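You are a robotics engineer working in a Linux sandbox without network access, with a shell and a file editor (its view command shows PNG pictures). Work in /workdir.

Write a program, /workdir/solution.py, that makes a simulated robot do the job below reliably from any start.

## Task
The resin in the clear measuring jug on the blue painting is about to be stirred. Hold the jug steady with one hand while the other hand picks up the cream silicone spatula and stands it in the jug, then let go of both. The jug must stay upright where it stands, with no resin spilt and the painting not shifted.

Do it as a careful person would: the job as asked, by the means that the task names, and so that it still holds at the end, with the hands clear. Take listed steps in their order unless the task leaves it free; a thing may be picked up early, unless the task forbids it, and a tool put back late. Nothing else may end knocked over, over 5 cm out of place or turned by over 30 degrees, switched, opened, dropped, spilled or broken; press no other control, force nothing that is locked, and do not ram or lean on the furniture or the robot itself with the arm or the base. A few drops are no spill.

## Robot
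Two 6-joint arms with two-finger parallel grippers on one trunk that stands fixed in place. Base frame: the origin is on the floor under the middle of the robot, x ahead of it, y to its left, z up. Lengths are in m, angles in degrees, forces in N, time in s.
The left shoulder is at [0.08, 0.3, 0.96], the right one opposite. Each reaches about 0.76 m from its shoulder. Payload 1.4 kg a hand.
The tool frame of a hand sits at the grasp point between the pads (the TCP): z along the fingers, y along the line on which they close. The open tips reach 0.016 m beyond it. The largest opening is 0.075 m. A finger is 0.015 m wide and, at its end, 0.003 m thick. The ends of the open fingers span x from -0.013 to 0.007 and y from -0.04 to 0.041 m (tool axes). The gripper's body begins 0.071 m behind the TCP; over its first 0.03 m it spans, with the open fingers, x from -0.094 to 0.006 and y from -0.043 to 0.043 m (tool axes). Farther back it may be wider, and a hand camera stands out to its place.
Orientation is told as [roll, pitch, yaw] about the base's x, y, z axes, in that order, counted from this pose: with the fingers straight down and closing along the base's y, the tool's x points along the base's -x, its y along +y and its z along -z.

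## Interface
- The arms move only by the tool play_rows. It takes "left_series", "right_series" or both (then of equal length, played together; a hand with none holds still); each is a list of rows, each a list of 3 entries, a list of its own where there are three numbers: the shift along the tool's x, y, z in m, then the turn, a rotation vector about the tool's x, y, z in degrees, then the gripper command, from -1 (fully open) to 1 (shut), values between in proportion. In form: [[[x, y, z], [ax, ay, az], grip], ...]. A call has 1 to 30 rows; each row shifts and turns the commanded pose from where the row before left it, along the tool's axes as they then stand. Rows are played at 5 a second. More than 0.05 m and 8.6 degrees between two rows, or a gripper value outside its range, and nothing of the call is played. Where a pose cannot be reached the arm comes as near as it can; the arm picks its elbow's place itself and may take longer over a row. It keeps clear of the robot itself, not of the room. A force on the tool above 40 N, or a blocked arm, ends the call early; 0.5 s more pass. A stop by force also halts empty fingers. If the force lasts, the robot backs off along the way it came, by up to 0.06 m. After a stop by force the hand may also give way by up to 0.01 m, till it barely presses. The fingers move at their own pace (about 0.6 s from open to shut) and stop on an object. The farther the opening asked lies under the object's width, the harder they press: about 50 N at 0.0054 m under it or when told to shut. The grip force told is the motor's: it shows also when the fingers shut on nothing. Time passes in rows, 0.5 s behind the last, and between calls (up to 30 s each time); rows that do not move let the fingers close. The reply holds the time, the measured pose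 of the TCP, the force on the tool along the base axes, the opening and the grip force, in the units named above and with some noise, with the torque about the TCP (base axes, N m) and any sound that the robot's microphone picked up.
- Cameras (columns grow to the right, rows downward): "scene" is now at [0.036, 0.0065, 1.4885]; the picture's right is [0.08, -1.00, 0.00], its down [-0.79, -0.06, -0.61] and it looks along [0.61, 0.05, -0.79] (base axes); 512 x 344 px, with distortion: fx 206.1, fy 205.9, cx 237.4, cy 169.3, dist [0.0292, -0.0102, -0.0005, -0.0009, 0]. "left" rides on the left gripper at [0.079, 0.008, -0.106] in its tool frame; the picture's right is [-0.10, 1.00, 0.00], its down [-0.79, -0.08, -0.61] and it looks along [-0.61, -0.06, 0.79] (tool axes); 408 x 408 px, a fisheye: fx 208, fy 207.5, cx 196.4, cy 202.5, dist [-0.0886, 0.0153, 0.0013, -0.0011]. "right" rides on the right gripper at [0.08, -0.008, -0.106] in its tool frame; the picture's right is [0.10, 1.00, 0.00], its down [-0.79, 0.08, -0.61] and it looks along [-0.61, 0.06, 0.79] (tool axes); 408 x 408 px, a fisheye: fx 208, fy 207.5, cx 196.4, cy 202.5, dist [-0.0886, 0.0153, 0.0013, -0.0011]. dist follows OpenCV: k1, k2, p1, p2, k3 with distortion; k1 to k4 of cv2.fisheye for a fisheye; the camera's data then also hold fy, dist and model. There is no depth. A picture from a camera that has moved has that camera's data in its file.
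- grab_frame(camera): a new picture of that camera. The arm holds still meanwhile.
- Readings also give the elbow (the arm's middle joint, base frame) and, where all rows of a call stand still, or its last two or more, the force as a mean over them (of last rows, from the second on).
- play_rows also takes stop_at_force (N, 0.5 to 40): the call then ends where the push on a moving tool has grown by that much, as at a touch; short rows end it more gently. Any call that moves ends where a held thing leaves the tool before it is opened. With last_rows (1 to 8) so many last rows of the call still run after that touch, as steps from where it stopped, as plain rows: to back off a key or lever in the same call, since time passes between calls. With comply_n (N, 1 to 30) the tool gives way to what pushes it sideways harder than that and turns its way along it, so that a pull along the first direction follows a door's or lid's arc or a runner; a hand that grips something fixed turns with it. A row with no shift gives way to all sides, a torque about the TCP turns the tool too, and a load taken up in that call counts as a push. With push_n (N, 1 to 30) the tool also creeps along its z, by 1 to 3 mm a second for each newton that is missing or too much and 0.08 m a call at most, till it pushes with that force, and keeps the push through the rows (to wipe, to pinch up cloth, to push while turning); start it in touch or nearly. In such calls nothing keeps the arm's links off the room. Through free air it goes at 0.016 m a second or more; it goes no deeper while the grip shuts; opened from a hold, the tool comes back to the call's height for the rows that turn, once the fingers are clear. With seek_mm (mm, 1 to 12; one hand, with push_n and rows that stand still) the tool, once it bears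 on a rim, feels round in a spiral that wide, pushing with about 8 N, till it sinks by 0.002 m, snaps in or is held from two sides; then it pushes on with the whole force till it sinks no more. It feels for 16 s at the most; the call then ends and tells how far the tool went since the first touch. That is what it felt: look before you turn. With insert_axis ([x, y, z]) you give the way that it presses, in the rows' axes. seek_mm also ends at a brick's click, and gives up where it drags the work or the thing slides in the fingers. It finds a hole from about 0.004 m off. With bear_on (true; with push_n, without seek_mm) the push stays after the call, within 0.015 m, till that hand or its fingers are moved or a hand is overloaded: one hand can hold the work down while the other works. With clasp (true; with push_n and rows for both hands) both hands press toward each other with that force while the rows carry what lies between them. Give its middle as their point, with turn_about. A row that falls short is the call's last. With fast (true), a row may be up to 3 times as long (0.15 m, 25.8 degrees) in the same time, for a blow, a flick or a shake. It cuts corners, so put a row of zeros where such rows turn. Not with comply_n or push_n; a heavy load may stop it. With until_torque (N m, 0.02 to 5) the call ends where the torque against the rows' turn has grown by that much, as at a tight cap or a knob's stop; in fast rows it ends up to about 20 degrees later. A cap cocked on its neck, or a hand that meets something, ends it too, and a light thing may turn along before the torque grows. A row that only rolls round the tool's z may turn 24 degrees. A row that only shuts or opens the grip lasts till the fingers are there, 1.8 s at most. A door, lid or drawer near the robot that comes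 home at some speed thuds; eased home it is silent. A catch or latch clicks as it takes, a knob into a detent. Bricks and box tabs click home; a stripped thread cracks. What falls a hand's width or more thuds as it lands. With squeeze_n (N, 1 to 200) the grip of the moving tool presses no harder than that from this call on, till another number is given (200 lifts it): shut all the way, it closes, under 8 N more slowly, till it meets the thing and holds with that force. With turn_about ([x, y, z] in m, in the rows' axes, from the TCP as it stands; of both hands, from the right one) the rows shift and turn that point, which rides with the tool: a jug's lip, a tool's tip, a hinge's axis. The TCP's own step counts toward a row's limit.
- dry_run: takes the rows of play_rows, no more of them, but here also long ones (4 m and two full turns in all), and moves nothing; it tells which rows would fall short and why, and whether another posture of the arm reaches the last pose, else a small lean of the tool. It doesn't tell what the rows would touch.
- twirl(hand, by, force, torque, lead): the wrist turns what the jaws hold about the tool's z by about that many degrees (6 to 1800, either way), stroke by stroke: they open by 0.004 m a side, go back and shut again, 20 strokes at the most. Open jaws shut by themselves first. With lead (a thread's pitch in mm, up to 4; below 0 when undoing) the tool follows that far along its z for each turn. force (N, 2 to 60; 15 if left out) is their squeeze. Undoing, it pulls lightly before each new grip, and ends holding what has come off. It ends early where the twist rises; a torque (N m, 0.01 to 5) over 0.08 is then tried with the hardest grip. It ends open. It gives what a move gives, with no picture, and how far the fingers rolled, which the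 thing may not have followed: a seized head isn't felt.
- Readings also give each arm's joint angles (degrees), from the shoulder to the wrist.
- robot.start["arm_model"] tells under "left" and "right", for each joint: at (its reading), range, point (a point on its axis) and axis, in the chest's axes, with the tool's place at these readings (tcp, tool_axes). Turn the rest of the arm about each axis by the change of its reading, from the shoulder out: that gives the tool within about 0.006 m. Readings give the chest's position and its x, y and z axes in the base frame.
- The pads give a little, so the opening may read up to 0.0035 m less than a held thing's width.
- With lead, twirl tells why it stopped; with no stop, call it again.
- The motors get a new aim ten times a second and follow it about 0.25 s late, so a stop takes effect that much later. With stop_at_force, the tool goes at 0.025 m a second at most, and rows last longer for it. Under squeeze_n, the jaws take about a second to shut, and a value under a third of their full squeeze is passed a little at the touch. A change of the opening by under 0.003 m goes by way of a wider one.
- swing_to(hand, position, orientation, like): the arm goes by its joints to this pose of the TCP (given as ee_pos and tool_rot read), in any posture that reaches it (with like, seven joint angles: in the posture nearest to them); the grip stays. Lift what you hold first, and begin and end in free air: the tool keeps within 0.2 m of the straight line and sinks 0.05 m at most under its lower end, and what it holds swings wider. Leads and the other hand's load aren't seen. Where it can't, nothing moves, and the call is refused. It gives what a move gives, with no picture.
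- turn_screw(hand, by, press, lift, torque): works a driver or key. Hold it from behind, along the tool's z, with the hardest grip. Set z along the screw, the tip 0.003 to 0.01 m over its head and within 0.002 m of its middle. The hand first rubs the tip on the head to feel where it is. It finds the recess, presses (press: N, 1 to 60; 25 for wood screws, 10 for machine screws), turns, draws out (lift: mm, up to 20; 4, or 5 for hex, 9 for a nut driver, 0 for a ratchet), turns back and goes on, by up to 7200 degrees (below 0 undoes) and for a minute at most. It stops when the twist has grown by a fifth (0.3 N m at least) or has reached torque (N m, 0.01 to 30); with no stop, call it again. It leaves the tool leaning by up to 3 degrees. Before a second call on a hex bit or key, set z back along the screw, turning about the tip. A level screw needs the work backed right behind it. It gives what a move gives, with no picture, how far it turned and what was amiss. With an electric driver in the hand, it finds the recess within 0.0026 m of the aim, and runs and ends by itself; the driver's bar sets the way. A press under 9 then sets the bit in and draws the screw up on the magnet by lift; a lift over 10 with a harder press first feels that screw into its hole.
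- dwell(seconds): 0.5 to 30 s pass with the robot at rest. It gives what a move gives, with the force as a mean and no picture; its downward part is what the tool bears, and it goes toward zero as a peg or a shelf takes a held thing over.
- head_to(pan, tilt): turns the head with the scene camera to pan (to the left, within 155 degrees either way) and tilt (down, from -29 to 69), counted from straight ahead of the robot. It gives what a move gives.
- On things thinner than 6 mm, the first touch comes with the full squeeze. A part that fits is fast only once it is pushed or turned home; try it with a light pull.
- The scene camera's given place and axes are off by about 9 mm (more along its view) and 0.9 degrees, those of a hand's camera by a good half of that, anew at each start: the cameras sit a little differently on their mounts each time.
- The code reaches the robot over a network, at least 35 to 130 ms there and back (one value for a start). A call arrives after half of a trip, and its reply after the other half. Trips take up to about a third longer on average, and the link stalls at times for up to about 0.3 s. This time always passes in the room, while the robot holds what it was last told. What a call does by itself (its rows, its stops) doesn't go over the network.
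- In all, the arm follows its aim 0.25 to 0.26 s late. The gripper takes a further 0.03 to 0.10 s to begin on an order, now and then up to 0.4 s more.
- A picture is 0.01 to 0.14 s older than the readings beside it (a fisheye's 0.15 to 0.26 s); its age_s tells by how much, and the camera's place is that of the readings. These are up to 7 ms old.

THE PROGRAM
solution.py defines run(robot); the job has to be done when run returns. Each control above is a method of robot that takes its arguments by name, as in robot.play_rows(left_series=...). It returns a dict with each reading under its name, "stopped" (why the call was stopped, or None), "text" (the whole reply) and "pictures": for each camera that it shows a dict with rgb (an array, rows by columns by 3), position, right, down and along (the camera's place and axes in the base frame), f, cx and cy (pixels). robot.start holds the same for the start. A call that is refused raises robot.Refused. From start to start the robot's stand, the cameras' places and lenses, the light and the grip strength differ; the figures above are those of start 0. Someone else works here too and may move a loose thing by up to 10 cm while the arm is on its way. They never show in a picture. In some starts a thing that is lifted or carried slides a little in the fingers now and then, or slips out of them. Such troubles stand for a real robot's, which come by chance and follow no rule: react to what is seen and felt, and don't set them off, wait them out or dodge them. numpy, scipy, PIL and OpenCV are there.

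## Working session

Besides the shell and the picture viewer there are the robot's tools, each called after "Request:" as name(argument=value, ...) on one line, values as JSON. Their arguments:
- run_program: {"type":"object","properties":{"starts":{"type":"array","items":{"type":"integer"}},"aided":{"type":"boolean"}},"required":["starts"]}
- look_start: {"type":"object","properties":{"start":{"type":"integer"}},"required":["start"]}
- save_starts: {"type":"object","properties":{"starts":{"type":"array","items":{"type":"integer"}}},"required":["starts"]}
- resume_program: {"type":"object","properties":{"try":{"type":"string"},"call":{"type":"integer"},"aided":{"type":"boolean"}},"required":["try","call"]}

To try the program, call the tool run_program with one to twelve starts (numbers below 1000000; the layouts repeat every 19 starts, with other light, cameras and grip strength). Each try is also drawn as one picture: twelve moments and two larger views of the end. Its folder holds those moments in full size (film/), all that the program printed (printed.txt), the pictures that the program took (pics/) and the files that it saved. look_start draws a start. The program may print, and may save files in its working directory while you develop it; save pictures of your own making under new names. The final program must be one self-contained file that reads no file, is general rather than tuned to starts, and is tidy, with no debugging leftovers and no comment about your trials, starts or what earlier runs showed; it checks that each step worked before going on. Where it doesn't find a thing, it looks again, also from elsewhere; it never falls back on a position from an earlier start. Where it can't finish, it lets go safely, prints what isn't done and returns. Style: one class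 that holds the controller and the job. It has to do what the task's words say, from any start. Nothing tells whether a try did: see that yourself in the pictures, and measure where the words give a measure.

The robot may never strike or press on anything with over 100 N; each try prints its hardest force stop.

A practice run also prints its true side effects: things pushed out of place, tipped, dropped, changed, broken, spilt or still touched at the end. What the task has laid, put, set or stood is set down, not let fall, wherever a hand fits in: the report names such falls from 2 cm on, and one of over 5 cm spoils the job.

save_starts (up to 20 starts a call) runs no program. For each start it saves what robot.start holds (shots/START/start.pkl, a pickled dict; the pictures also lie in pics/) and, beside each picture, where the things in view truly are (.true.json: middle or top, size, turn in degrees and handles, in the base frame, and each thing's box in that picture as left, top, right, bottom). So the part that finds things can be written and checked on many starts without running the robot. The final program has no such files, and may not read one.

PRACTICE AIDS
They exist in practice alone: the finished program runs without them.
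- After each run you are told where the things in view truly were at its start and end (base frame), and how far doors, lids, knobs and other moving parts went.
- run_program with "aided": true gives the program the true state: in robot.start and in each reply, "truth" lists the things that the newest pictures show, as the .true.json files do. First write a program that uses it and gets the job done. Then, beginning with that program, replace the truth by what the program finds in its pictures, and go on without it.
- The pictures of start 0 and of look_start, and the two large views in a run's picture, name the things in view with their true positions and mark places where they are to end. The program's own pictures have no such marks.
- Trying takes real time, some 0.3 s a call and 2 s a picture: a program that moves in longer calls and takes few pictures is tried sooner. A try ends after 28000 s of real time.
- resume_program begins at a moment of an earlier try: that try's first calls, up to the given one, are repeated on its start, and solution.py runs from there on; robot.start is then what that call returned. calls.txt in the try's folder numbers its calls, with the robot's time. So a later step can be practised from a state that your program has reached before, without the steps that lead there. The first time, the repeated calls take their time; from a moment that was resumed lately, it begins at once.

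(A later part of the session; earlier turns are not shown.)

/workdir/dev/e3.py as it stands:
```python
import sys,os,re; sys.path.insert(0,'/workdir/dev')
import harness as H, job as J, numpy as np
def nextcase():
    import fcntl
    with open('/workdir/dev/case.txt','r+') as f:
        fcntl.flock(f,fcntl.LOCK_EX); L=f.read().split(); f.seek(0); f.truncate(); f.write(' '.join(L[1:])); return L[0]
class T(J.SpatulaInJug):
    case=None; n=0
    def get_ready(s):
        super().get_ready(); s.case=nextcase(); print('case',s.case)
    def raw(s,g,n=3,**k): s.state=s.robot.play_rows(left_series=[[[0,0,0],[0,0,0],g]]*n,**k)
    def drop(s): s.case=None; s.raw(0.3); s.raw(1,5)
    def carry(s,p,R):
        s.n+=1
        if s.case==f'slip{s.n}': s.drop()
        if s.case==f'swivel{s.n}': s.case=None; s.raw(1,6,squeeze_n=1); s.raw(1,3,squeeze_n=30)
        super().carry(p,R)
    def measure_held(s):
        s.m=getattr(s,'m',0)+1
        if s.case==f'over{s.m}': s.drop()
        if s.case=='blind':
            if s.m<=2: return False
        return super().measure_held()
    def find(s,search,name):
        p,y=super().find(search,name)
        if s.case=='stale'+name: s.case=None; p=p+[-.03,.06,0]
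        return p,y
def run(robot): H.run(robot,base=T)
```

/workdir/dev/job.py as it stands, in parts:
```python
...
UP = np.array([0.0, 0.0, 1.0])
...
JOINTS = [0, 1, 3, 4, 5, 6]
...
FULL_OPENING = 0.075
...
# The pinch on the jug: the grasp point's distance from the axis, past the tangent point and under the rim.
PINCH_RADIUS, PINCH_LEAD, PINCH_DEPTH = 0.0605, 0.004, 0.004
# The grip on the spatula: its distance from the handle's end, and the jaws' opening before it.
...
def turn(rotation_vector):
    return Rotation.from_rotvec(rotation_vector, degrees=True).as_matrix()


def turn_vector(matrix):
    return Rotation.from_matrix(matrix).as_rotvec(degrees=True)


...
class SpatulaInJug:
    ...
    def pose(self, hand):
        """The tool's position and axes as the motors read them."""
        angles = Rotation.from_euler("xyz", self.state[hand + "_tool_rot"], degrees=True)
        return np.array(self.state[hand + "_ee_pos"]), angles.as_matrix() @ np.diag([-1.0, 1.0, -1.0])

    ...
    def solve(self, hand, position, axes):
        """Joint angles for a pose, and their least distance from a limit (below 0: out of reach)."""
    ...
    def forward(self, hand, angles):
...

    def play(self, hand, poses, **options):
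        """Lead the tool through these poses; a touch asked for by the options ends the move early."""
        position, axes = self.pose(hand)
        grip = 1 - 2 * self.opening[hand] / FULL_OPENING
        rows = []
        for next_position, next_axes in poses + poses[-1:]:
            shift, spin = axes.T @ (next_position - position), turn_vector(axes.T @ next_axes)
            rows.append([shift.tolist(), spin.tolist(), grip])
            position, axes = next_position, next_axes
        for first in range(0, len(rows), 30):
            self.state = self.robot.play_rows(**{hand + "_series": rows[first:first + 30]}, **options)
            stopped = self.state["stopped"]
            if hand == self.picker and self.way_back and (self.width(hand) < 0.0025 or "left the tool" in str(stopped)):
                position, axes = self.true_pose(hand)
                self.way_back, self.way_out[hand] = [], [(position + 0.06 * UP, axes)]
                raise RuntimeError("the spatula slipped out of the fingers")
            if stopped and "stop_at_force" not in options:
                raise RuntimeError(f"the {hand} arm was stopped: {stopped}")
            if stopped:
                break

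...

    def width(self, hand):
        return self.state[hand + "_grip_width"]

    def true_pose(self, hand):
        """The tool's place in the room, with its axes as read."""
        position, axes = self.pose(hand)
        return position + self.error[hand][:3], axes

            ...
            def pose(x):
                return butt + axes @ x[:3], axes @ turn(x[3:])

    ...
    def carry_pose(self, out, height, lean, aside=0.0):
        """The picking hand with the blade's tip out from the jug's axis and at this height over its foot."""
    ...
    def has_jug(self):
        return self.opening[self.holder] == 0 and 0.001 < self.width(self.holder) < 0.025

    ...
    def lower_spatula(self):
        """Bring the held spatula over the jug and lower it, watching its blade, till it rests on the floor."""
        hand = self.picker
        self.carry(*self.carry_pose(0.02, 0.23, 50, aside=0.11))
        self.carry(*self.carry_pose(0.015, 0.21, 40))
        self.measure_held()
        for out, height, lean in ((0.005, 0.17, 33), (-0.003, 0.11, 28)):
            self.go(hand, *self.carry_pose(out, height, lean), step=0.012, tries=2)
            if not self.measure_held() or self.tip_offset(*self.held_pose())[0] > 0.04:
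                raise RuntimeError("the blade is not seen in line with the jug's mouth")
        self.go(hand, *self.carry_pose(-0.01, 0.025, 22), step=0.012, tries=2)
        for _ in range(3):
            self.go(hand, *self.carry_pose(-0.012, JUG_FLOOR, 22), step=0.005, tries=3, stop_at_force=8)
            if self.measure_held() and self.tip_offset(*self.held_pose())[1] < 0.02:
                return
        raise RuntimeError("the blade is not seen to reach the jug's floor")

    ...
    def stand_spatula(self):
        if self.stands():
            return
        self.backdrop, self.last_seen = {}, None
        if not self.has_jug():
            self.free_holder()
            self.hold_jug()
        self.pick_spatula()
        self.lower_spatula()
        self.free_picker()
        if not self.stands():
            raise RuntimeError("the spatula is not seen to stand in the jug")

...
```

```bash
cd /workdir; cp dev/job_v2.py solution.py; echo "az dip w F along out dyaw e0(3) creep(3)"; for d in runs/021_*; do echo $d; column -t $d/pinch.txt 2>/dev/null || cat $d/pinch.txt; done
```

```text
az dip w F along out dyaw e0(3) creep(3)
runs/021_start0
-50 22 6.8 11.5 0.0 0.0 -1.0 -0.2 0.1 2.2 -1.3 0.1 -0.6
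-50 22 6.8 38.3 0.0 0.0 0.0 1.0 -0.2 1.1 -0.5 -0.4 -1.3
-50 22 6.5 8.8 1.3 -1.5 -2.0 0.6 0.1 1.1 0.1 0.2 0.8
-50 22 6.0 9.6 3.3 -2.4 -4.0 -0.1 -0.2 0.4 0.4 0.2 0.7
runs/021_start17
-50 22 6.6 10.9 0.0 0.0 0.0 -0.3 -0.7 -0.8 -0.7 -0.6 2.8
-45 22 5.8999999999999995 21.9 0.0 0.0 -1.0 1.0 1.4 -0.6 -0.7 -0.8 -0.5
-50 22 5.7 13.8 4.2 -0.4 -3.0 0.5 0.3 0.6 0.9 -1.4 1.2
-50 22 6.2 12.1 0.6 -0.8 -1.0 0.2 -0.7 0.4 0.5 -0.3 1.1
runs/021_start2002
-45 16 5.6 12.9 0.7 -0.7 -2.0 0.3 -0.9 0.3 -0.4 1.4 5.7
-50 22 7.3 48.4 -2.1 0.9 2.0 0.6 -0.2 1.7 -0.0 -1.3 -3.8
-55 22 5.8999999999999995 13.1 0.0 0.0 -1.0 -0.4 -0.3 1.5 -1.4 -0.5 0.4
-50 22 7.6 26.2 -0.6 0.8 2.0 0.3 -0.6 0.0 2.1 -1.1 -1.8
runs/021_start2003
-45 22 6.0 6.1 3.5 0.7 -3.0 0.2 1.0 1.1 2.9 -0.6 0.7
-50 22 7.3 16.4 -1.4 0.1 1.0 0.7 -0.3 1.2 0.0 -0.6 -0.7
-50 22 8.3 25.8 -2.8 0.2 6.0 0.8 -0.5 -1.3 0.7 -2.1 -1.7
-40 22 8.5 28.9 -3.6 0.4 4.0 0.4 1.3 -0.4 1.7 -2.9 -1.3
runs/021_start2017
-50 22 6.5 50.7 2.2 0.5 -3.0 1.5 -0.3 1.3 1.5 -0.4 -0.4
-55 22 6.8 10.4 -0.2 -1.4 -1.0 1.2 -0.8 1.3 -1.2 -0.1 -1.6
-55 22 6.8 7.6 2.0 -1.1 -2.0 0.9 -0.1 -0.5 0.7 -0.7 0.2
-55 22 6.5 22.5 2.0 -1.1 -3.0 0.9 0.0 1.4 -0.7 -0.7 -1.4
runs/021_start22
-50 22 7.5 45.4 -2.8 0.2 4.0 0.2 -0.5 -1.2 0.7 -1.2 -1.5
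-40 16 7.0 14.7 -1.4 -0.1 2.0 1.1 -0.0 0.4 1.4 -0.4 2.5
-45 22 5.8 12.7 5.7 -2.8 -6.0 1.1 0.7 1.5 1.9 -1.6 0.6
-45 22 6.2 12.2 -0.0 -1.4 -2.0 0.0 -0.5 -1.8 -2.4 -0.3 1.8
```

```bash
cd /workdir; sed -i 's/PINCH_RADIUS, PINCH_LEAD, PINCH_DEPTH = 0.0605,/PINCH_RADIUS, PINCH_LEAD, PINCH_DEPTH = 0.061,/' dev/job.py; cp dev/job.py solution.py; cp dev/job.py dev/job_v3.py; diff dev/job_v2.py solution.py
```

```text
40,41c40,41
< # The pinch on the jug: how far the grasp point lies past the wall's tangent point and under the rim.
< PINCH_LEAD, PINCH_DEPTH = 0.0045, 0.004
---
> # The pinch on the jug: the grasp point's distance from the axis, past the tangent point and under the rim.
> PINCH_RADIUS, PINCH_LEAD, PINCH_DEPTH = 0.061, 0.004, 0.004
650c650
<         position = self.jug + JUG_WALL * heading(azimuth) + (PINCH_LEAD - back) * heading(course)
---
>         position = self.jug + PINCH_RADIUS * heading(azimuth) + (PINCH_LEAD - back) * heading(course)
773c773
<         for back, up in ((0.03, 0.025), (0.0, 0.0), (0.0, 0.0)):
---
>         for back, up, tries in ((0.03, 0.025, 2), (0.0, 0.0, 2), (0.0, 0.0, 6)):
777c777
<             self.go(hand, *self.pinch_pose(*pinch, back, up), step=0.01, tries=2)
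---
>             self.go(hand, *self.pinch_pose(*pinch, back, up), step=0.01, tries=tries)
```

Request:
run_program(starts=[7011,7012,7013,15203,23457,38004,47123,57006,68888,76007,123456,950003])

```text
start 7011: the program ran to its end; ended at 98 s after 84 calls; force stops 0; side effects: none; picture: runs/022_start7011/film.png
truly, at the start (base frame, m): measuring jug middle [0.591, -0.059, 1.009], turned -89.0 degrees; silicone spatula middle [0.518, 0.2, 0.942], turned -90.0 degrees; jug top [0.591, -0.076, 0.942], turned -89.0 degrees; stand cup middle [0.499, -0.273, 0.89], turned -70.0 degrees; stand cup middle [0.502, 0.239, 0.89], turned -50.0 degrees; notched spreader middle [0.521, -0.446, 0.861], turned -98.0 degrees; stoneware spatula pot middle [0.58, 0.52, 0.923], turned -90.0 degrees; second drawer middle [0.59, 0.432, 0.72], slid to 0.0 (shut 0.0, open 0.36); mixing cup middle [0.5, -0.6, 0.906], turned -90.0 degrees; fourth drawer middle [0.588, -0.45, 0.719], slid to 0.0 (shut 0.0, open 0.36); pour painting middle [0.602, 0.004, 0.929], turned -88.0 degrees; third drawer middle [0.588, 0.012, 0.719], slid to 0.0 (shut 0.0, open 0.36)
truly, at the end (base frame, m): measuring jug middle [0.591, -0.06, 1.009], turned -90.0 degrees; silicone spatula middle [0.562, -0.053, 1.059], turned -33.0 degrees; jug top [0.591, -0.077, 0.942], turned -90.0 degrees; stand cup middle [0.499, -0.273, 0.89], turned -70.0 degrees; stand cup middle [0.502, 0.239, 0.89], turned -50.0 degrees; notched spreader middle [0.521, -0.446, 0.861], turned -98.0 degrees; stoneware spatula pot middle [0.58, 0.52, 0.923], turned -90.0 degrees; mixing cup middle [0.5, -0.6, 0.906], turned -90.0 degrees; pour painting middle [0.602, 0.004, 0.929], turned -89.0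 degrees
truly, parts that move: second drawer slides from 0 (shut) to 360 (open) mm: 0 at the start, 0 to 0 on the way, 0 at the end; fourth drawer slides from 0 (shut) to 360 (open) mm: 0 at the start, 0 to 0 on the way, 0 at the end; third drawer slides from 0 (shut) to 360 (open) mm: 0 at the start, 0 to 0 on the way, 0 at the end
Done: the spatula stands in the jug and both hands are clear.

start 7012: the program ran to its end; ended at 104 s after 85 calls; force stops 0; side effects: none; picture: runs/022_start7012/film.png
truly, at the start (base frame, m): measuring jug middle [0.641, -0.109, 1.009], turned -89.0 degrees; silicone spatula middle [0.568, 0.15, 0.942], turned -90.0 degrees; jug top [0.641, -0.126, 0.942], turned -89.0 degrees; stand cup middle [0.549, -0.323, 0.89], turned -70.0 degrees; notched spreader middle [0.571, -0.496, 0.861], turned -98.0 degrees; stand cup middle [0.552, 0.189, 0.89], turned -50.0 degrees; fourth drawer middle [0.638, -0.5, 0.719], slid to 0.0 (shut 0.0, open 0.36); stoneware spatula pot middle [0.63, 0.47, 0.923], turned -90.0 degrees; pour painting middle [0.652, -0.046, 0.929], turned -88.0 degrees; second drawer middle [0.64, 0.382, 0.72], slid to 0.0 (shut 0.0, open 0.36); mixing cup middle [0.55, -0.65, 0.906], turned -90.0 degrees; third drawer middle [0.638, -0.038, 0.719], slid to 0.0 (shut 0.0, open 0.36); mixing cup middle [0.805, -0.427, 0.906], turned -90.0 degrees
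truly, at the end (base frame, m): measuring jug middle [0.638, -0.111, 1.009], turned -86.0 degrees; silicone spatula middle [0.607, -0.105, 1.061], turned -36.0 degrees; jug top [0.639, -0.129, 0.942], turned -86.0 degrees; stand cup middle [0.549, -0.323, 0.89], turned -70.0 degrees; stand cup middle [0.552, 0.189, 0.89], turned -50.0 degrees; stoneware spatula pot middle [0.63, 0.47, 0.923], turned -90.0 degrees; notched spreader middle [0.571, -0.496, 0.861], turned -98.0 degrees; pour painting middle [0.652, -0.046, 0.929], turned -89.0 degrees
truly, parts that move: fourth drawer slides from 0 (shut) to 360 (open) mm: 0 at the start, 0 to 0 on the way, 0 at the end; second drawer slides from 0 (shut) to 360 (open) mm: 0 at the start, 0 to 0 on the way, 0 at the end; third drawer slides from 0 (shut) to 360 (open) mm: 0 at the start, 0 to 0 on the way, 0 at the end
Done: the spatula stands in the jug and both hands are clear.

start 7013: the program ran to its end; ended at 102 s after 85 calls; force stops 0; side effects: none; picture: runs/022_start7013/film.png
truly, at the start (base frame, m): measuring jug middle [0.591, -0.109, 1.009], turned -89.0 degrees; silicone spatula middle [0.518, 0.15, 0.942], turned -90.0 degrees; jug top [0.591, -0.126, 0.942], turned -89.0 degrees; stand cup middle [0.499, -0.323, 0.89], turned -70.0 degrees; stand cup middle [0.502, 0.189, 0.89], turned -50.0 degrees; notched spreader middle [0.521, -0.496, 0.861], turned -98.0 degrees; stoneware spatula pot middle [0.58, 0.47, 0.923], turned -90.0 degrees; second drawer middle [0.59, 0.382, 0.72], slid to 0.0 (shut 0.0, open 0.36); fourth drawer middle [0.588, -0.5, 0.719], slid to 0.0 (shut 0.0, open 0.36); pour painting middle [0.602, -0.046, 0.929], turned -88.0 degrees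; mixing cup middle [0.5, -0.65, 0.906], turned -90.0 degrees; third drawer middle [0.588, -0.038, 0.719], slid to 0.0 (shut 0.0, open 0.36); spirit level middle [0.65, 0.575, 0.886], turned 2.0 degrees
truly, at the end (base frame, m): measuring jug middle [0.591, -0.108, 1.009], turned -90.0 degrees; silicone spatula middle [0.562, -0.099, 1.06], turned -34.0 degrees; jug top [0.591, -0.126, 0.942], turned -90.0 degrees; stand cup middle [0.499, -0.323, 0.89], turned -70.0 degrees; stand cup middle [0.502, 0.19, 0.89], turned -50.0 degrees; stoneware spatula pot middle [0.58, 0.47, 0.923], turned -90.0 degrees; notched spreader middle [0.521, -0.496, 0.861], turned -98.0 degrees; pour painting middle [0.602, -0.046, 0.929], turned -89.0 degrees; mixing cup middle [0.5, -0.65, 0.906], turned -90.0 degrees
truly, parts that move: second drawer slides from 0 (shut) to 360 (open) mm: 0 at the start, 0 to 0 on the way, 0 at the end; fourth drawer slides from 0 (shut) to 360 (open) mm: 0 at the start, 0 to 0 on the way, 0 at the end; third drawer slides from 0 (shut) to 360 (open) mm: 0 at the start, 0 to 0 on the way, 0 at the end
Done: the spatula stands in the jug and both hands are clear.

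start 15203: the program ran to its end; ended at 99 s after 84 calls; force stops 0; side effects: none; picture: runs/022_start15203/film.png
truly, at the start (base frame, m): measuring jug middle [0.591, -0.059, 1.009], turned -89.0 degrees; silicone spatula middle [0.518, 0.2, 0.942], turned -90.0 degrees; jug top [0.591, -0.076, 0.942], turned -89.0 degrees; stand cup middle [0.499, -0.273, 0.89], turned -70.0 degrees; stand cup middle [0.502, 0.239, 0.89], turned -50.0 degrees; notched spreader middle [0.521, -0.446, 0.861], turned -98.0 degrees; stoneware spatula pot middle [0.58, 0.52, 0.923], turned -90.0 degrees; second drawer middle [0.59, 0.432, 0.72], slid to 0.0 (shut 0.0, open 0.36); mixing cup middle [0.5, -0.6, 0.906], turned -90.0 degrees; fourth drawer middle [0.588, -0.45, 0.719], slid to 0.0 (shut 0.0, open 0.36); pour painting middle [0.602, 0.004, 0.929], turned -88.0 degrees; third drawer middle [0.588, 0.012, 0.719], slid to 0.0 (shut 0.0, open 0.36)
truly, at the end (base frame, m): measuring jug middle [0.591, -0.059, 1.009], turned -90.0 degrees; silicone spatula middle [0.559, -0.056, 1.06], turned -33.0 degrees; jug top [0.591, -0.077, 0.942], turned -90.0 degrees; stand cup middle [0.502, 0.239, 0.89], turned -50.0 degrees; stand cup middle [0.499, -0.273, 0.89], turned -70.0 degrees; notched spreader middle [0.521, -0.446, 0.861], turned -98.0 degrees; stoneware spatula pot middle [0.58, 0.52, 0.923], turned -90.0 degrees; mixing cup middle [0.5, -0.6, 0.906], turned -90.0 degrees; pour painting middle [0.603, 0.004, 0.929], turned -88.0 degrees
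truly, parts that move: second drawer slides from 0 (shut) to 360 (open) mm: 0 at the start, 0 to 0 on the way, 0 at the end; fourth drawer slides from 0 (shut) to 360 (open) mm: 0 at the start, 0 to 0 on the way, 0 at the end; third drawer slides from 0 (shut) to 360 (open) mm: 0 at the start, 0 to 0 on the way, 0 at the end
Done: the spatula stands in the jug and both hands are clear.

start 23457: the program ran to its end; ended at 102 s after 82 calls; force stops 0; side effects: none; picture: runs/022_start23457/film.png
truly, at the start (base frame, m): measuring jug middle [0.591, -0.109, 1.009], turned -89.0 degrees; silicone spatula middle [0.518, 0.15, 0.942], turned -90.0 degrees; jug top [0.591, -0.126, 0.942], turned -89.0 degrees; stand cup middle [0.499, -0.323, 0.89], turned -70.0 degrees; stand cup middle [0.502, 0.189, 0.89], turned -50.0 degrees; notched spreader middle [0.521, -0.496, 0.861], turned -98.0 degrees; stoneware spatula pot middle [0.58, 0.47, 0.923], turned -90.0 degrees; second drawer middle [0.59, 0.382, 0.72], slid to 0.0 (shut 0.0, open 0.36); fourth drawer middle [0.588, -0.5, 0.719], slid to 0.0 (shut 0.0, open 0.36); pour painting middle [0.602, -0.046, 0.929], turned -88.0 degrees; mixing cup middle [0.5, -0.65, 0.906], turned -90.0 degrees; third drawer middle [0.588, -0.038, 0.719], slid to 0.0 (shut 0.0, open 0.36); spirit level middle [0.65, 0.575, 0.886], turned 2.0 degrees
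truly, at the end (base frame, m): measuring jug middle [0.593, -0.108, 1.009], turned -91.0 degrees; silicone spatula middle [0.559, -0.105, 1.06], turned -36.0 degrees; jug top [0.593, -0.126, 0.942], turned -91.0 degrees; stand cup middle [0.499, -0.323, 0.89], turned -70.0 degrees; stand cup middle [0.502, 0.19, 0.89], turned -50.0 degrees; stoneware spatula pot middle [0.58, 0.47, 0.923], turned -90.0 degrees; notched spreader middle [0.521, -0.496, 0.861], turned -98.0 degrees; pour painting middle [0.603, -0.046, 0.929], turned -89.0 degrees; mixing cup middle [0.5, -0.65, 0.906], turned -90.0 degrees
truly, parts that move: second drawer slides from 0 (shut) to 360 (open) mm: 0 at the start, 0 to 0 on the way, 0 at the end; fourth drawer slides from 0 (shut) to 360 (open) mm: 0 at the start, 0 to 0 on the way, 0 at the end; third drawer slides from 0 (shut) to 360 (open) mm: 0 at the start, 0 to 0 on the way, 0 at the end
Done: the spatula stands in the jug and both hands are clear.

start 38004: the program ran to its end; ended at 107 s after 84 calls; force stops 0; side effects: none; picture: runs/022_start38004/film.png
truly, at the start (base frame, m): measuring jug middle [0.641, -0.109, 1.009], turned -89.0 degrees; silicone spatula middle [0.568, 0.15, 0.942], turned -90.0 degrees; jug top [0.641, -0.126, 0.942], turned -89.0 degrees; stand cup middle [0.549, -0.323, 0.89], turned -70.0 degrees; notched spreader middle [0.571, -0.496, 0.861], turned -98.0 degrees; stand cup middle [0.552, 0.189, 0.89], turned -50.0 degrees; fourth drawer middle [0.638, -0.5, 0.719], slid to 0.0 (shut 0.0, open 0.36); pour painting middle [0.652, -0.046, 0.929], turned -88.0 degrees; stoneware spatula pot middle [0.63, 0.47, 0.923], turned -90.0 degrees; mixing cup middle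 [0.55, -0.65, 0.906], turned -90.0 degrees; second drawer middle [0.64, 0.382, 0.72], slid to 0.0 (shut 0.0, open 0.36); third drawer middle [0.638, -0.038, 0.719], slid to 0.0 (shut 0.0, open 0.36); mixing cup middle [0.805, -0.427, 0.906], turned -90.0 degrees; mixing cup middle [0.77, -0.55, 0.906], turned -90.0 degrees
truly, at the end (base frame, m): measuring jug middle [0.638, -0.111, 1.009], turned -86.0 degrees; silicone spatula middle [0.608, -0.102, 1.061], turned -36.0 degrees; jug top [0.639, -0.129, 0.942], turned -86.0 degrees; stand cup middle [0.549, -0.323, 0.89], turned -70.0 degrees; stand cup middle [0.552, 0.189, 0.89], turned -50.0 degrees; stoneware spatula pot middle [0.63, 0.47, 0.923], turned -90.0 degrees; notched spreader middle [0.571, -0.496, 0.861], turned -98.0 degrees; pour painting middle [0.653, -0.046, 0.929], turned -89.0 degrees
truly, parts that move: fourth drawer slides from 0 (shut) to 360 (open) mm: 0 at the start, 0 to 0 on the way, 0 at the end; second drawer slides from 0 (shut) to 360 (open) mm: 0 at the start, 0 to 0 on the way, 0 at the end; third drawer slides from 0 (shut) to 360 (open) mm: 0 at the start, 0 to 0 on the way, 0 at the end
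Trying again: the left arm was stopped: stopped in row 9 (right hand): the held thing left the tool; the commanded pose is now the measured one.
Done: the spatula stands in the jug and both hands are clear.

start 47123: the program ran to its end; ended at 105 s after 84 calls; force stops 0; side effects: none; picture: runs/022_start47123/film.png
truly, at the start (base frame, m): measuring jug middle [0.591, -0.059, 1.009], turned -89.0 degrees; silicone spatula middle [0.518, 0.2, 0.942], turned -90.0 degrees; jug top [0.591, -0.076, 0.942], turned -89.0 degrees; stand cup middle [0.499, -0.273, 0.89], turned -70.0 degrees; stand cup middle [0.502, 0.239, 0.89], turned -50.0 degrees; notched spreader middle [0.521, -0.446, 0.861], turned -98.0 degrees; stoneware spatula pot middle [0.58, 0.52, 0.923], turned -90.0 degrees; second drawer middle [0.59, 0.432, 0.72], slid to 0.0 (shut 0.0, open 0.36); mixing cup middle [0.5, -0.6, 0.906], turned -90.0 degrees; fourth drawer middle [0.588, -0.45, 0.719], slid to 0.0 (shut 0.0, open 0.36); pour painting middle [0.602, 0.004, 0.929], turned -88.0 degrees; third drawer middle [0.588, 0.012, 0.719], slid to 0.0 (shut 0.0, open 0.36)
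truly, at the end (base frame, m): measuring jug middle [0.593, -0.057, 1.009], turned -92.0 degrees; silicone spatula middle [0.558, -0.06, 1.058], turned -36.0 degrees; jug top [0.593, -0.075, 0.942], turned -92.0 degrees; stand cup middle [0.502, 0.239, 0.89], turned -50.0 degrees; stand cup middle [0.499, -0.273, 0.89], turned -70.0 degrees; notched spreader middle [0.521, -0.446, 0.861], turned -98.0 degrees; stoneware spatula pot middle [0.58, 0.52, 0.923], turned -90.0 degrees; mixing cup middle [0.5, -0.6, 0.906], turned -90.0 degrees; pour painting middle [0.603, 0.004, 0.929], turned -89.0 degrees
truly, parts that move: second drawer slides from 0 (shut) to 360 (open) mm: 0 at the start, 0 to 0 on the way, 0 at the end; fourth drawer slides from 0 (shut) to 360 (open) mm: 0 at the start, 0 to 0 on the way, 0 at the end; third drawer slides from 0 (shut) to 360 (open) mm: 0 at the start, 0 to 0 on the way, 0 at the end
Done: the spatula stands in the jug and both hands are clear.

start 57006: the program ran to its end; ended at 98 s after 81 calls; force stops 0; side effects: none; picture: runs/022_start57006/film.png
truly, at the start (base frame, m): measuring jug middle [0.591, -0.059, 1.009], turned -89.0 degrees; silicone spatula middle [0.518, 0.2, 0.942], turned -90.0 degrees; jug top [0.591, -0.076, 0.942], turned -89.0 degrees; stand cup middle [0.499, -0.273, 0.89], turned -70.0 degrees; stand cup middle [0.502, 0.239, 0.89], turned -50.0 degrees; notched spreader middle [0.521, -0.446, 0.861], turned -98.0 degrees; stoneware spatula pot middle [0.58, 0.52, 0.923], turned -90.0 degrees; second drawer middle [0.59, 0.432, 0.72], slid to 0.0 (shut 0.0, open 0.36); mixing cup middle [0.5, -0.6, 0.906], turned -90.0 degrees; fourth drawer middle [0.588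, -0.45, 0.719], slid to 0.0 (shut 0.0, open 0.36); pour painting middle [0.602, 0.004, 0.929], turned -88.0 degrees; third drawer middle [0.588, 0.012, 0.719], slid to 0.0 (shut 0.0, open 0.36)
truly, at the end (base frame, m): measuring jug middle [0.595, -0.056, 1.009], turned -94.0 degrees; silicone spatula middle [0.563, -0.055, 1.058], turned -37.0 degrees; jug top [0.594, -0.074, 0.942], turned -94.0 degrees; stand cup middle [0.499, -0.273, 0.89], turned -70.0 degrees; stand cup middle [0.502, 0.239, 0.89], turned -50.0 degrees; notched spreader middle [0.521, -0.446, 0.861], turned -98.0 degrees; stoneware spatula pot middle [0.58, 0.52, 0.923], turned -90.0 degrees; mixing cup middle [0.5, -0.6, 0.906], turned -90.0 degrees; pour painting middle [0.603, 0.004, 0.929], turned -89.0 degrees
truly, parts that move: second drawer slides from 0 (shut) to 360 (open) mm: 0 at the start, 0 to 0 on the way, 0 at the end; fourth drawer slides from 0 (shut) to 360 (open) mm: 0 at the start, 0 to 0 on the way, 0 at the end; third drawer slides from 0 (shut) to 360 (open) mm: 0 at the start, 0 to 0 on the way, 0 at the end
Done: the spatula stands in the jug and both hands are clear.

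start 68888: the program ran to its end; ended at 100 s after 82 calls; force stops 0; side effects: none; picture: runs/022_start68888/film.png
truly, at the start (base frame, m): measuring jug middle [0.591, -0.109, 1.009], turned -89.0 degrees; silicone spatula middle [0.518, 0.15, 0.942], turned -90.0 degrees; jug top [0.591, -0.126, 0.942], turned -89.0 degrees; stand cup middle [0.499, -0.323, 0.89], turned -70.0 degrees; stand cup middle [0.502, 0.189, 0.89], turned -50.0 degrees; notched spreader middle [0.521, -0.496, 0.861], turned -98.0 degrees; stoneware spatula pot middle [0.58, 0.47, 0.923], turned -90.0 degrees; second drawer middle [0.59, 0.382, 0.72], slid to 0.0 (shut 0.0, open 0.36); fourth drawer middle [0.588, -0.5, 0.719], slid to 0.0 (shut 0.0, open 0.36); pour painting middle [0.602, -0.046, 0.929], turned -88.0 degrees; mixing cup middle [0.5, -0.65, 0.906], turned -90.0 degrees; third drawer middle [0.588, -0.038, 0.719], slid to 0.0 (shut 0.0, open 0.36); spirit level middle [0.65, 0.575, 0.886], turned 2.0 degrees
truly, at the end (base frame, m): measuring jug middle [0.592, -0.109, 1.009], turned -91.0 degrees; silicone spatula middle [0.561, -0.106, 1.059], turned -39.0 degrees; jug top [0.592, -0.127, 0.942], turned -91.0 degrees; stand cup middle [0.499, -0.323, 0.89], turned -70.0 degrees; stand cup middle [0.502, 0.189, 0.89], turned -50.0 degrees; notched spreader middle [0.521, -0.496, 0.861], turned -98.0 degrees; stoneware spatula pot middle [0.58, 0.47, 0.923], turned -90.0 degrees; pour painting middle [0.603, -0.046, 0.929], turned -89.0 degrees; mixing cup middle [0.5, -0.65, 0.906], turned -90.0 degrees
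truly, parts that move: second drawer slides from 0 (shut) to 360 (open) mm: 0 at the start, 0 to 0 on the way, 0 at the end; fourth drawer slides from 0 (shut) to 360 (open) mm: 0 at the start, 0 to 0 on the way, 0 at the end; third drawer slides from 0 (shut) to 360 (open) mm: 0 at the start, 0 to 0 on the way, 0 at the end
Done: the spatula stands in the jug and both hands are clear.

start 76007: the program ran to its end; ended at 108 s after 88 calls; force stops 0; side effects: none; picture: runs/022_start76007/film.png
truly, at the start (base frame, m): measuring jug middle [0.641, -0.109, 1.009], turned -89.0 degrees; silicone spatula middle [0.568, 0.15, 0.942], turned -90.0 degrees; jug top [0.641, -0.126, 0.942], turned -89.0 degrees; stand cup middle [0.549, -0.323, 0.89], turned -70.0 degrees; notched spreader middle [0.571, -0.496, 0.861], turned -98.0 degrees; stand cup middle [0.552, 0.189, 0.89], turned -50.0 degrees; fourth drawer middle [0.638, -0.5, 0.719], slid to 0.0 (shut 0.0, open 0.36); pour painting middle [0.652, -0.046, 0.929], turned -88.0 degrees; stoneware spatula pot middle [0.63, 0.47, 0.923], turned -90.0 degrees; second drawer middle [0.64, 0.382, 0.72], slid to 0.0 (shut 0.0, open 0.36); mixing cup middle [0.55, -0.65, 0.906], turned -90.0 degrees; third drawer middle [0.638, -0.038, 0.719], slid to 0.0 (shut 0.0, open 0.36); mixing cup middle [0.805, -0.427, 0.906], turned -90.0 degrees
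truly, at the end (base frame, m): measuring jug middle [0.639, -0.111, 1.009], turned -90.0 degrees; silicone spatula middle [0.608, -0.104, 1.06], turned -34.0 degrees; jug top [0.639, -0.129, 0.942], turned -90.0 degrees; stand cup middle [0.549, -0.323, 0.89], turned -70.0 degrees; stand cup middle [0.551, 0.189, 0.89], turned -50.0 degrees; notched spreader middle [0.571, -0.496, 0.861], turned -98.0 degrees; stoneware spatula pot middle [0.63, 0.47, 0.923], turned -90.0 degrees; pour painting middle [0.651, -0.047, 0.929], turned -89.0 degrees
truly, parts that move: fourth drawer slides from 0 (shut) to 360 (open) mm: 0 at the start, 0 to 0 on the way, 0 at the end; second drawer slides from 0 (shut) to 360 (open) mm: 0 at the start, 0 to 0 on the way, 0 at the end; third drawer slides from 0 (shut) to 360 (open) mm: 0 at the start, 0 to 0 on the way, 0 at the end
Done: the spatula stands in the jug and both hands are clear.

start 123456: the program ran to its end; ended at 101 s after 83 calls; force stops 0; side effects: none; picture: runs/022_start123456/film.png
truly, at the start (base frame, m): measuring jug middle [0.591, -0.109, 1.009], turned -89.0 degrees; silicone spatula middle [0.518, 0.15, 0.942], turned -90.0 degrees; jug top [0.591, -0.126, 0.942], turned -89.0 degrees; stand cup middle [0.499, -0.323, 0.89], turned -70.0 degrees; stand cup middle [0.502, 0.189, 0.89], turned -50.0 degrees; notched spreader middle [0.521, -0.496, 0.861], turned -98.0 degrees; stoneware spatula pot middle [0.58, 0.47, 0.923], turned -90.0 degrees; second drawer middle [0.59, 0.382, 0.72], slid to 0.0 (shut 0.0, open 0.36); fourth drawer middle [0.588, -0.5, 0.719], slid to 0.0 (shut 0.0, open 0.36); pour painting middle [0.602, -0.046, 0.929], turned -88.0 degrees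; mixing cup middle [0.5, -0.65, 0.906], turned -90.0 degrees; third drawer middle [0.588, -0.038, 0.719], slid to 0.0 (shut 0.0, open 0.36); spirit level middle [0.65, 0.575, 0.886], turned 2.0 degrees
truly, at the end (base frame, m): measuring jug middle [0.591, -0.109, 1.009], turned -90.0 degrees; silicone spatula middle [0.562, -0.101, 1.059], turned -37.0 degrees; jug top [0.591, -0.127, 0.942], turned -90.0 degrees; stand cup middle [0.499, -0.323, 0.89], turned -70.0 degrees; stand cup middle [0.502, 0.189, 0.89], turned -50.0 degrees; notched spreader middle [0.521, -0.496, 0.861], turned -98.0 degrees; stoneware spatula pot middle [0.58, 0.47, 0.923], turned -90.0 degrees; pour painting middle [0.603, -0.046, 0.929], turned -88.0 degrees; mixing cup middle [0.5, -0.65, 0.906], turned -90.0 degrees
truly, parts that move: second drawer slides from 0 (shut) to 360 (open) mm: 0 at the start, 0 to 0 on the way, 0 at the end; fourth drawer slides from 0 (shut) to 360 (open) mm: 0 at the start, 0 to 0 on the way, 0 at the end; third drawer slides from 0 (shut) to 360 (open) mm: 0 at the start, 0 to 0 on the way, 0 at the end
Done: the spatula stands in the jug and both hands are clear.

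start 950003: the program ran to its end; ended at 106 s after 84 calls; force stops 0; side effects: none; picture: runs/022_start950003/film.png
truly, at the start (base frame, m): measuring jug middle [0.591, -0.059, 1.009], turned -89.0 degrees; silicone spatula middle [0.518, 0.2, 0.942], turned -90.0 degrees; jug top [0.591, -0.076, 0.942], turned -89.0 degrees; stand cup middle [0.499, -0.273, 0.89], turned -70.0 degrees; stand cup middle [0.502, 0.239, 0.89], turned -50.0 degrees; notched spreader middle [0.521, -0.446, 0.861], turned -98.0 degrees; stoneware spatula pot middle [0.58, 0.52, 0.923], turned -90.0 degrees; second drawer middle [0.59, 0.432, 0.72], slid to 0.0 (shut 0.0, open 0.36); mixing cup middle [0.5, -0.6, 0.906], turned -90.0 degrees; fourth drawer middle [0.588, -0.45, 0.719], slid to 0.0 (shut 0.0, open 0.36); pour painting middle [0.602, 0.004, 0.929], turned -88.0 degrees; third drawer middle [0.588, 0.012, 0.719], slid to 0.0 (shut 0.0, open 0.36)
truly, at the end (base frame, m): measuring jug middle [0.59, -0.061, 1.009], turned -89.0 degrees; silicone spatula middle [0.562, -0.054, 1.059], turned -33.0 degrees; jug top [0.591, -0.078, 0.942], turned -89.0 degrees; stand cup middle [0.502, 0.239, 0.89], turned -50.0 degrees; stand cup middle [0.499, -0.273, 0.89], turned -70.0 degrees; notched spreader middle [0.521, -0.446, 0.861], turned -98.0 degrees; stoneware spatula pot middle [0.58, 0.52, 0.923], turned -90.0 degrees; mixing cup middle [0.5, -0.6, 0.906], turned -90.0 degrees; pour painting middle [0.602, 0.004, 0.929], turned -89.0 degrees
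truly, parts that move: second drawer slides from 0 (shut) to 360 (open) mm: 0 at the start, 0 to 0 on the way, 0 at the end; fourth drawer slides from 0 (shut) to 360 (open) mm: 0 at the start, 0 to 0 on the way, 0 at the end; third drawer slides from 0 (shut) to 360 (open) mm: 0 at the start, 0 to 0 on the way, 0 at the end
Done: the spatula stands in the jug and both hands are clear.
```

View /workdir/runs/022_start38004/film.png

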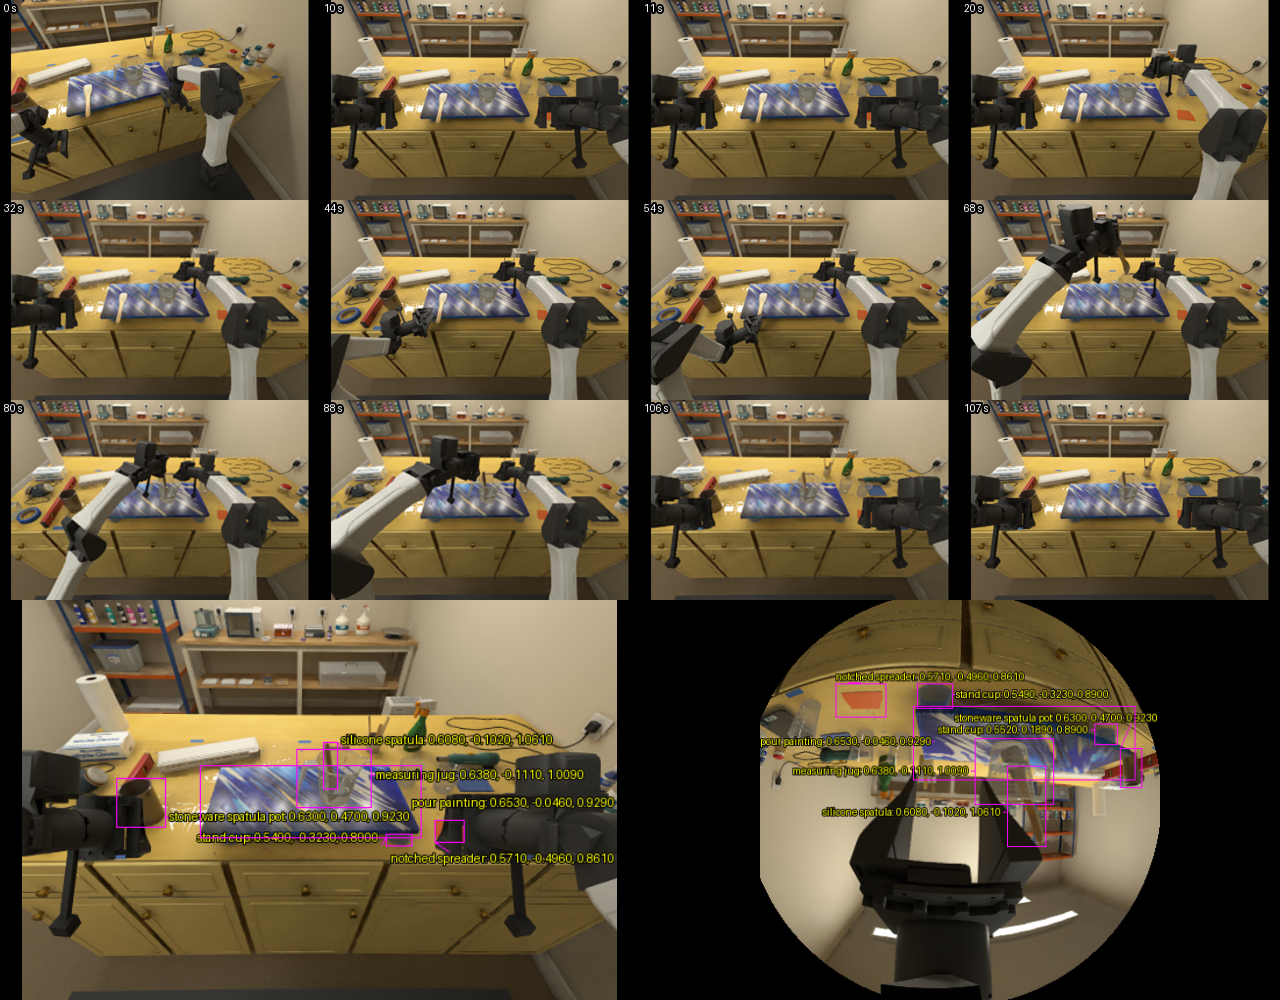

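```bash
cd /workdir; sed -n 56,86p runs/022_start38004/calls.txt | tr '\n' ';'; echo; ls runs/022_start38004/pics | grep png | tail -22 | tr '\n' ' '
```

```text
56 71.0 s play_rows;57 71.1 s grab_frame;58 71.2 s grab_frame;59 73.6 s play_rows;60 74.6 s play_rows;61 74.7 s grab_frame;62 74.8 s grab_frame;63 77.1 s play_rows;64 78.1 s play_rows;65 79.2 s play_rows;66 80.2 s play_rows;67 81.3 s play_rows;68 81.4 s grab_frame;69 81.6 s grab_frame;70 84.0 s play_rows;71 85.6 s play_rows;72 88.2 s play_rows;73 92.6 s play_rows;74 92.7 s grab_frame;75 93.0 s grab_frame;76 95.6 s play_rows;77 97.2 s play_rows;78 98.8 s play_rows;79 99.8 s play_rows;80 101.3 s play_rows;81 102.3 s play_rows;82 106.3 s play_rows;83 106.4 s grab_frame;84 106.6 s grab_frame;
031_scene.png 034_left.png 037_scene.png 038_left.png 041_scene.png 042_left.png 045_scene.png 046_left.png 049_scene.png 050_right.png 058_scene.png 059_right.png 062_scene.png 063_right.png 066_scene.png 067_right.png 074_scene.png 075_right.png 081_scene.png 082_right.png 092_scene.png 093_scene.png 
```

```bash
cd /workdir; python - <<'E'
import cv2,numpy as np
fs=['050','067','075','082']
ims=[cv2.resize(cv2.imread(f'runs/022_start38004/pics/{f}_right.png')[::-1,::-1][90:330,70:290],None,fx=1.4,fy=1.4,interpolation=cv2.INTER_CUBIC) for f in fs]
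cv2.imwrite('dev/a.png',np.hstack(ims))
E
cat runs/022_start38004/printed.txt; cat runs/022_start38004/pics/075_right.json | head -c 600
cat > dev/e6.py <<'E'
def run(robot):
    s=robot.start
    print({k:s[k] for k in ('time','stopped','right_grip_width','right_finger_force','left_grip_width','right_ee_pos') if k in s})
E
printf "import sys; sys.path.insert(0,'/workdir/dev')\nfrom e6 import run\n" > solution.py
```

```text
Trying again: the left arm was stopped: stopped in row 9 (right hand): the held thing left the tool; the commanded pose is now the measured one.
Done: the spatula stands in the jug and both hands are clear.
{"position": [0.5939, -0.2449, 1.0242], "right": [-0.6553, 0.7539, 0.0463], "down": [-0.2592, -0.2821, 0.9237], "along": [0.7094, 0.5933, 0.3803], "f": 208.0, "cx": 196.4, "cy": 202.5, "fy": 207.5, "dist": [-0.0886, 0.0153, 0.0013, -0.0011], "model": "fisheye", "age_s": 0.195}
```

View /workdir/dev/a.png

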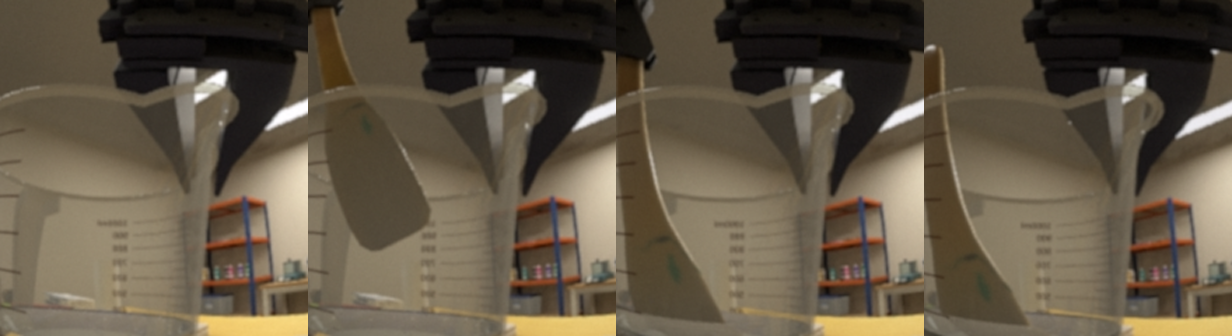

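Request:
resume_program(try="022_start38004", call=72)

```text
start 38004: the program ran to its end; ended at 88 s after 0 calls; force stops 0; side effects: jug is still touched; picture: runs/023_start38004/film.png
truly, at the start (base frame, m): measuring jug middle [0.641, -0.109, 1.009], turned -89.0 degrees; silicone spatula middle [0.568, 0.15, 0.942], turned -90.0 degrees; jug top [0.641, -0.126, 0.942], turned -89.0 degrees; stand cup middle [0.549, -0.323, 0.89], turned -70.0 degrees; notched spreader middle [0.571, -0.496, 0.861], turned -98.0 degrees; stand cup middle [0.552, 0.189, 0.89], turned -50.0 degrees; fourth drawer middle [0.638, -0.5, 0.719], slid to 0.0 (shut 0.0, open 0.36); pour painting middle [0.652, -0.046, 0.929], turned -88.0 degrees; stoneware spatula pot middle [0.63, 0.47, 0.923], turned -90.0 degrees; mixing cup middle [0.55, -0.65, 0.906], turned -90.0 degrees; second drawer middle [0.64, 0.382, 0.72], slid to 0.0 (shut 0.0, open 0.36); third drawer middle [0.638, -0.038, 0.719], slid to 0.0 (shut 0.0, open 0.36); mixing cup middle [0.805, -0.427, 0.906], turned -90.0 degrees; mixing cup middle [0.77, -0.55, 0.906], turned -90.0 degrees
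truly, at the end (base frame, m): measuring jug middle [0.638, -0.111, 1.008], turned -86.0 degrees; silicone spatula middle [0.608, -0.102, 1.061], turned -37.0 degrees; jug top [0.639, -0.129, 0.942], turned -86.0 degrees; pour painting middle [0.653, -0.046, 0.929], turned -89.0 degrees; stand cup middle [0.549, -0.323, 0.89], turned -70.0 degrees; mixing cup middle [0.805, -0.427, 0.906], turned -90.0 degrees; third drawer middle [0.638, -0.038, 0.719], slid to 0.0 (shut 0.0, open 0.36); stir stick middle [1.007, -0.347, 0.937], turned -98.0 degrees; notched spreader middle [0.571, -0.496, 0.861], turned -98.0 degrees; dust pick middle [1.045, -0.18, 0.865], turned -86.0 degrees; stir stick middle [1.052, -0.327, 0.937], turned 145.0 degrees; mixing cup middle [0.77, -0.55, 0.906], turned -90.0 degrees; stick pot middle [1.035, -0.35, 0.895], turned -90.0 degrees; stir stick middle [1.046, -0.376, 0.937], turned 23.0 degrees
truly, parts that move: fourth drawer slides from 0 (shut) to 360 (open) mm: 0 at the start, 0 to 0 on the way, 0 at the end; second drawer slides from 0 (shut) to 360 (open) mm: 0 at the start, 0 to 0 on the way, 0 at the end; third drawer slides from 0 (shut) to 360 (open) mm: 0 at the start, 0 to 0 on the way, 0 at the end
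{'time': 88.2, 'stopped': 'stopped in row 9 (right hand): the held thing left the tool; the commanded pose is now the measured one', 'right_grip_width': 0.0083, 'right_finger_force': 10.1, 'left_grip_width': 0.0497, 'right_ee_pos': [0.6863, -0.166, 1.0745]}
```

```bash
cd /workdir; python - <<'E'
s=open('dev/job.py').read()
a=s.index("    def play(self, hand, poses, **options):")
b=s.index("    def width(self, hand):")
new='''    def send(self, hand, poses, **options):
        """Lead the tool through these poses. Returns why it was stopped, or None."""
        position, axes = self.pose(hand)
        grip = 1 - 2 * self.opening[hand] / FULL_OPENING
        rows = []
        for next_position, next_axes in poses + poses[-1:]:
            shift, spin = axes.T @ (next_position - position), turn_vector(axes.T @ next_axes)
            rows.append([shift.tolist(), spin.tolist(), grip])
            position, axes = next_position, next_axes
        for first in range(0, len(rows), 30):
            self.state = self.robot.play_rows(**{hand + "_series": rows[first:first + 30]}, **options)
            if self.state["stopped"]:
                break
        return self.state["stopped"]

    def play(self, hand, path, **options):
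        """Follow the poses that path lays out from the present one; a touch asked for ends the move early.

        A warning that a held thing has left a hand is checked by the jaws' width before the move goes on.
        """
        for _ in range(4):
            stopped = self.send(hand, path(), **options)
            warned = "left the tool" in str(stopped)
            if warned:
                self.send(hand, [self.pose(hand)] * 2)
            if self.way_back and self.width(self.picker) < 0.0025:
                position, axes = self.true_pose(self.picker)
                self.way_back, self.way_out[self.picker] = [], [(position + 0.06 * UP, axes)]
                raise RuntimeError("the spatula slipped out of the fingers")
            if not warned:
                break
        if stopped and "stop_at_force" not in options:
            raise RuntimeError(f"the {hand} arm was stopped: {stopped}")

    def go(self, hand, position, axes, step=0.02, tries=1, **options):
        """Move straight to a place in the room; further tries take up what the soft joints fall short."""
        target = position - self.error[hand][:3]

        def line():
            start, start_axes = self.pose(hand)
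            spin = turn_vector(axes @ start_axes.T)
            count = int(max(np.linalg.norm(target - start) / step, np.linalg.norm(spin) / 5)) + 1
            shares = np.arange(1, count + 1) / count
            return [(start + s * (target - start), turn(s * spin) @ start_axes) for s in shares]

        for _ in range(tries):
            self.play(hand, line, **options)
            if np.linalg.norm(self.pose(hand)[0] - target) < 0.002:
                break

    def swing(self, hand, position, axes):
        """Move by the joints to a place in the room, through free air."""
        goal, margin = self.solve(hand, position - self.error[hand][:3], axes)
        if margin < -4:
            raise RuntimeError(f"a pose is out of the {hand} arm's reach")

        def arc():
            start = np.array(self.state[hand + "_joint angles"])[JOINTS]
            poses = [self.forward(hand, angles) for angles in np.linspace(start, goal, 21)]
            pace = max(max(np.linalg.norm(b[0] - a[0]) / 0.025, np.linalg.norm(turn_vector(a[1].T @ b[1])) / 6)
                       for a, b in zip(poses, poses[1:]))
            return [self.forward(hand, angles) for angles in np.linspace(start, goal, int(20 * pace) + 2)[1:]]

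        self.play(hand, arc)

    def jaws(self, hand, opening, **options):
        self.opening[hand] = opening
        self.play(hand, lambda: [self.pose(hand)] * 3, **options)

'''
s=s[:a]+new+s[b:]
old='''            self.go(hand, *self.carry_pose(out, height, lean), step=0.012, tries=2)
'''
assert s.count(old)==1
s=s.replace(old,'''            if not self.has_jug():
                raise RuntimeError("the jug is no longer held")
'''+old)
open('dev/job.py','w').write(s)
E
awk 'length>120{print FILENAME": "FNR": "length}' dev/job.py
cat > dev/e7.py <<'E'
import sys; sys.path.insert(0,'/workdir/dev')
import harness as H, job as J, numpy as np
from e3 import T as T3
class T(T3):
    k=0
    def send(s,hand,poses,**o):
        if s.case=='alarm' and hand=='left' and s.opening['right']==0 and len(poses)>5:
            s.k+=1
            if s.k%2:
                super().send(hand,poses[:len(poses)//2],**o)
                return 'stopped in row 9 (right hand): the held thing left the tool'
        return super().send(hand,poses,**o)
    def lower_spatula(s):
        if s.case=='losejug':
            s.case=None; s.jaws('right',0.04); s.go('right',*s.way_out['right'][-1]); s.jaws('right',0)
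        super().lower_spatula()
def run(robot): H.run(robot,base=T)
E
echo -n "alarm losejug over2" > dev/case.txt
printf "import sys; sys.path.insert(0,'/workdir/dev')\nfrom e7 import run\n" > solution.py
```

```text
(no output)
```

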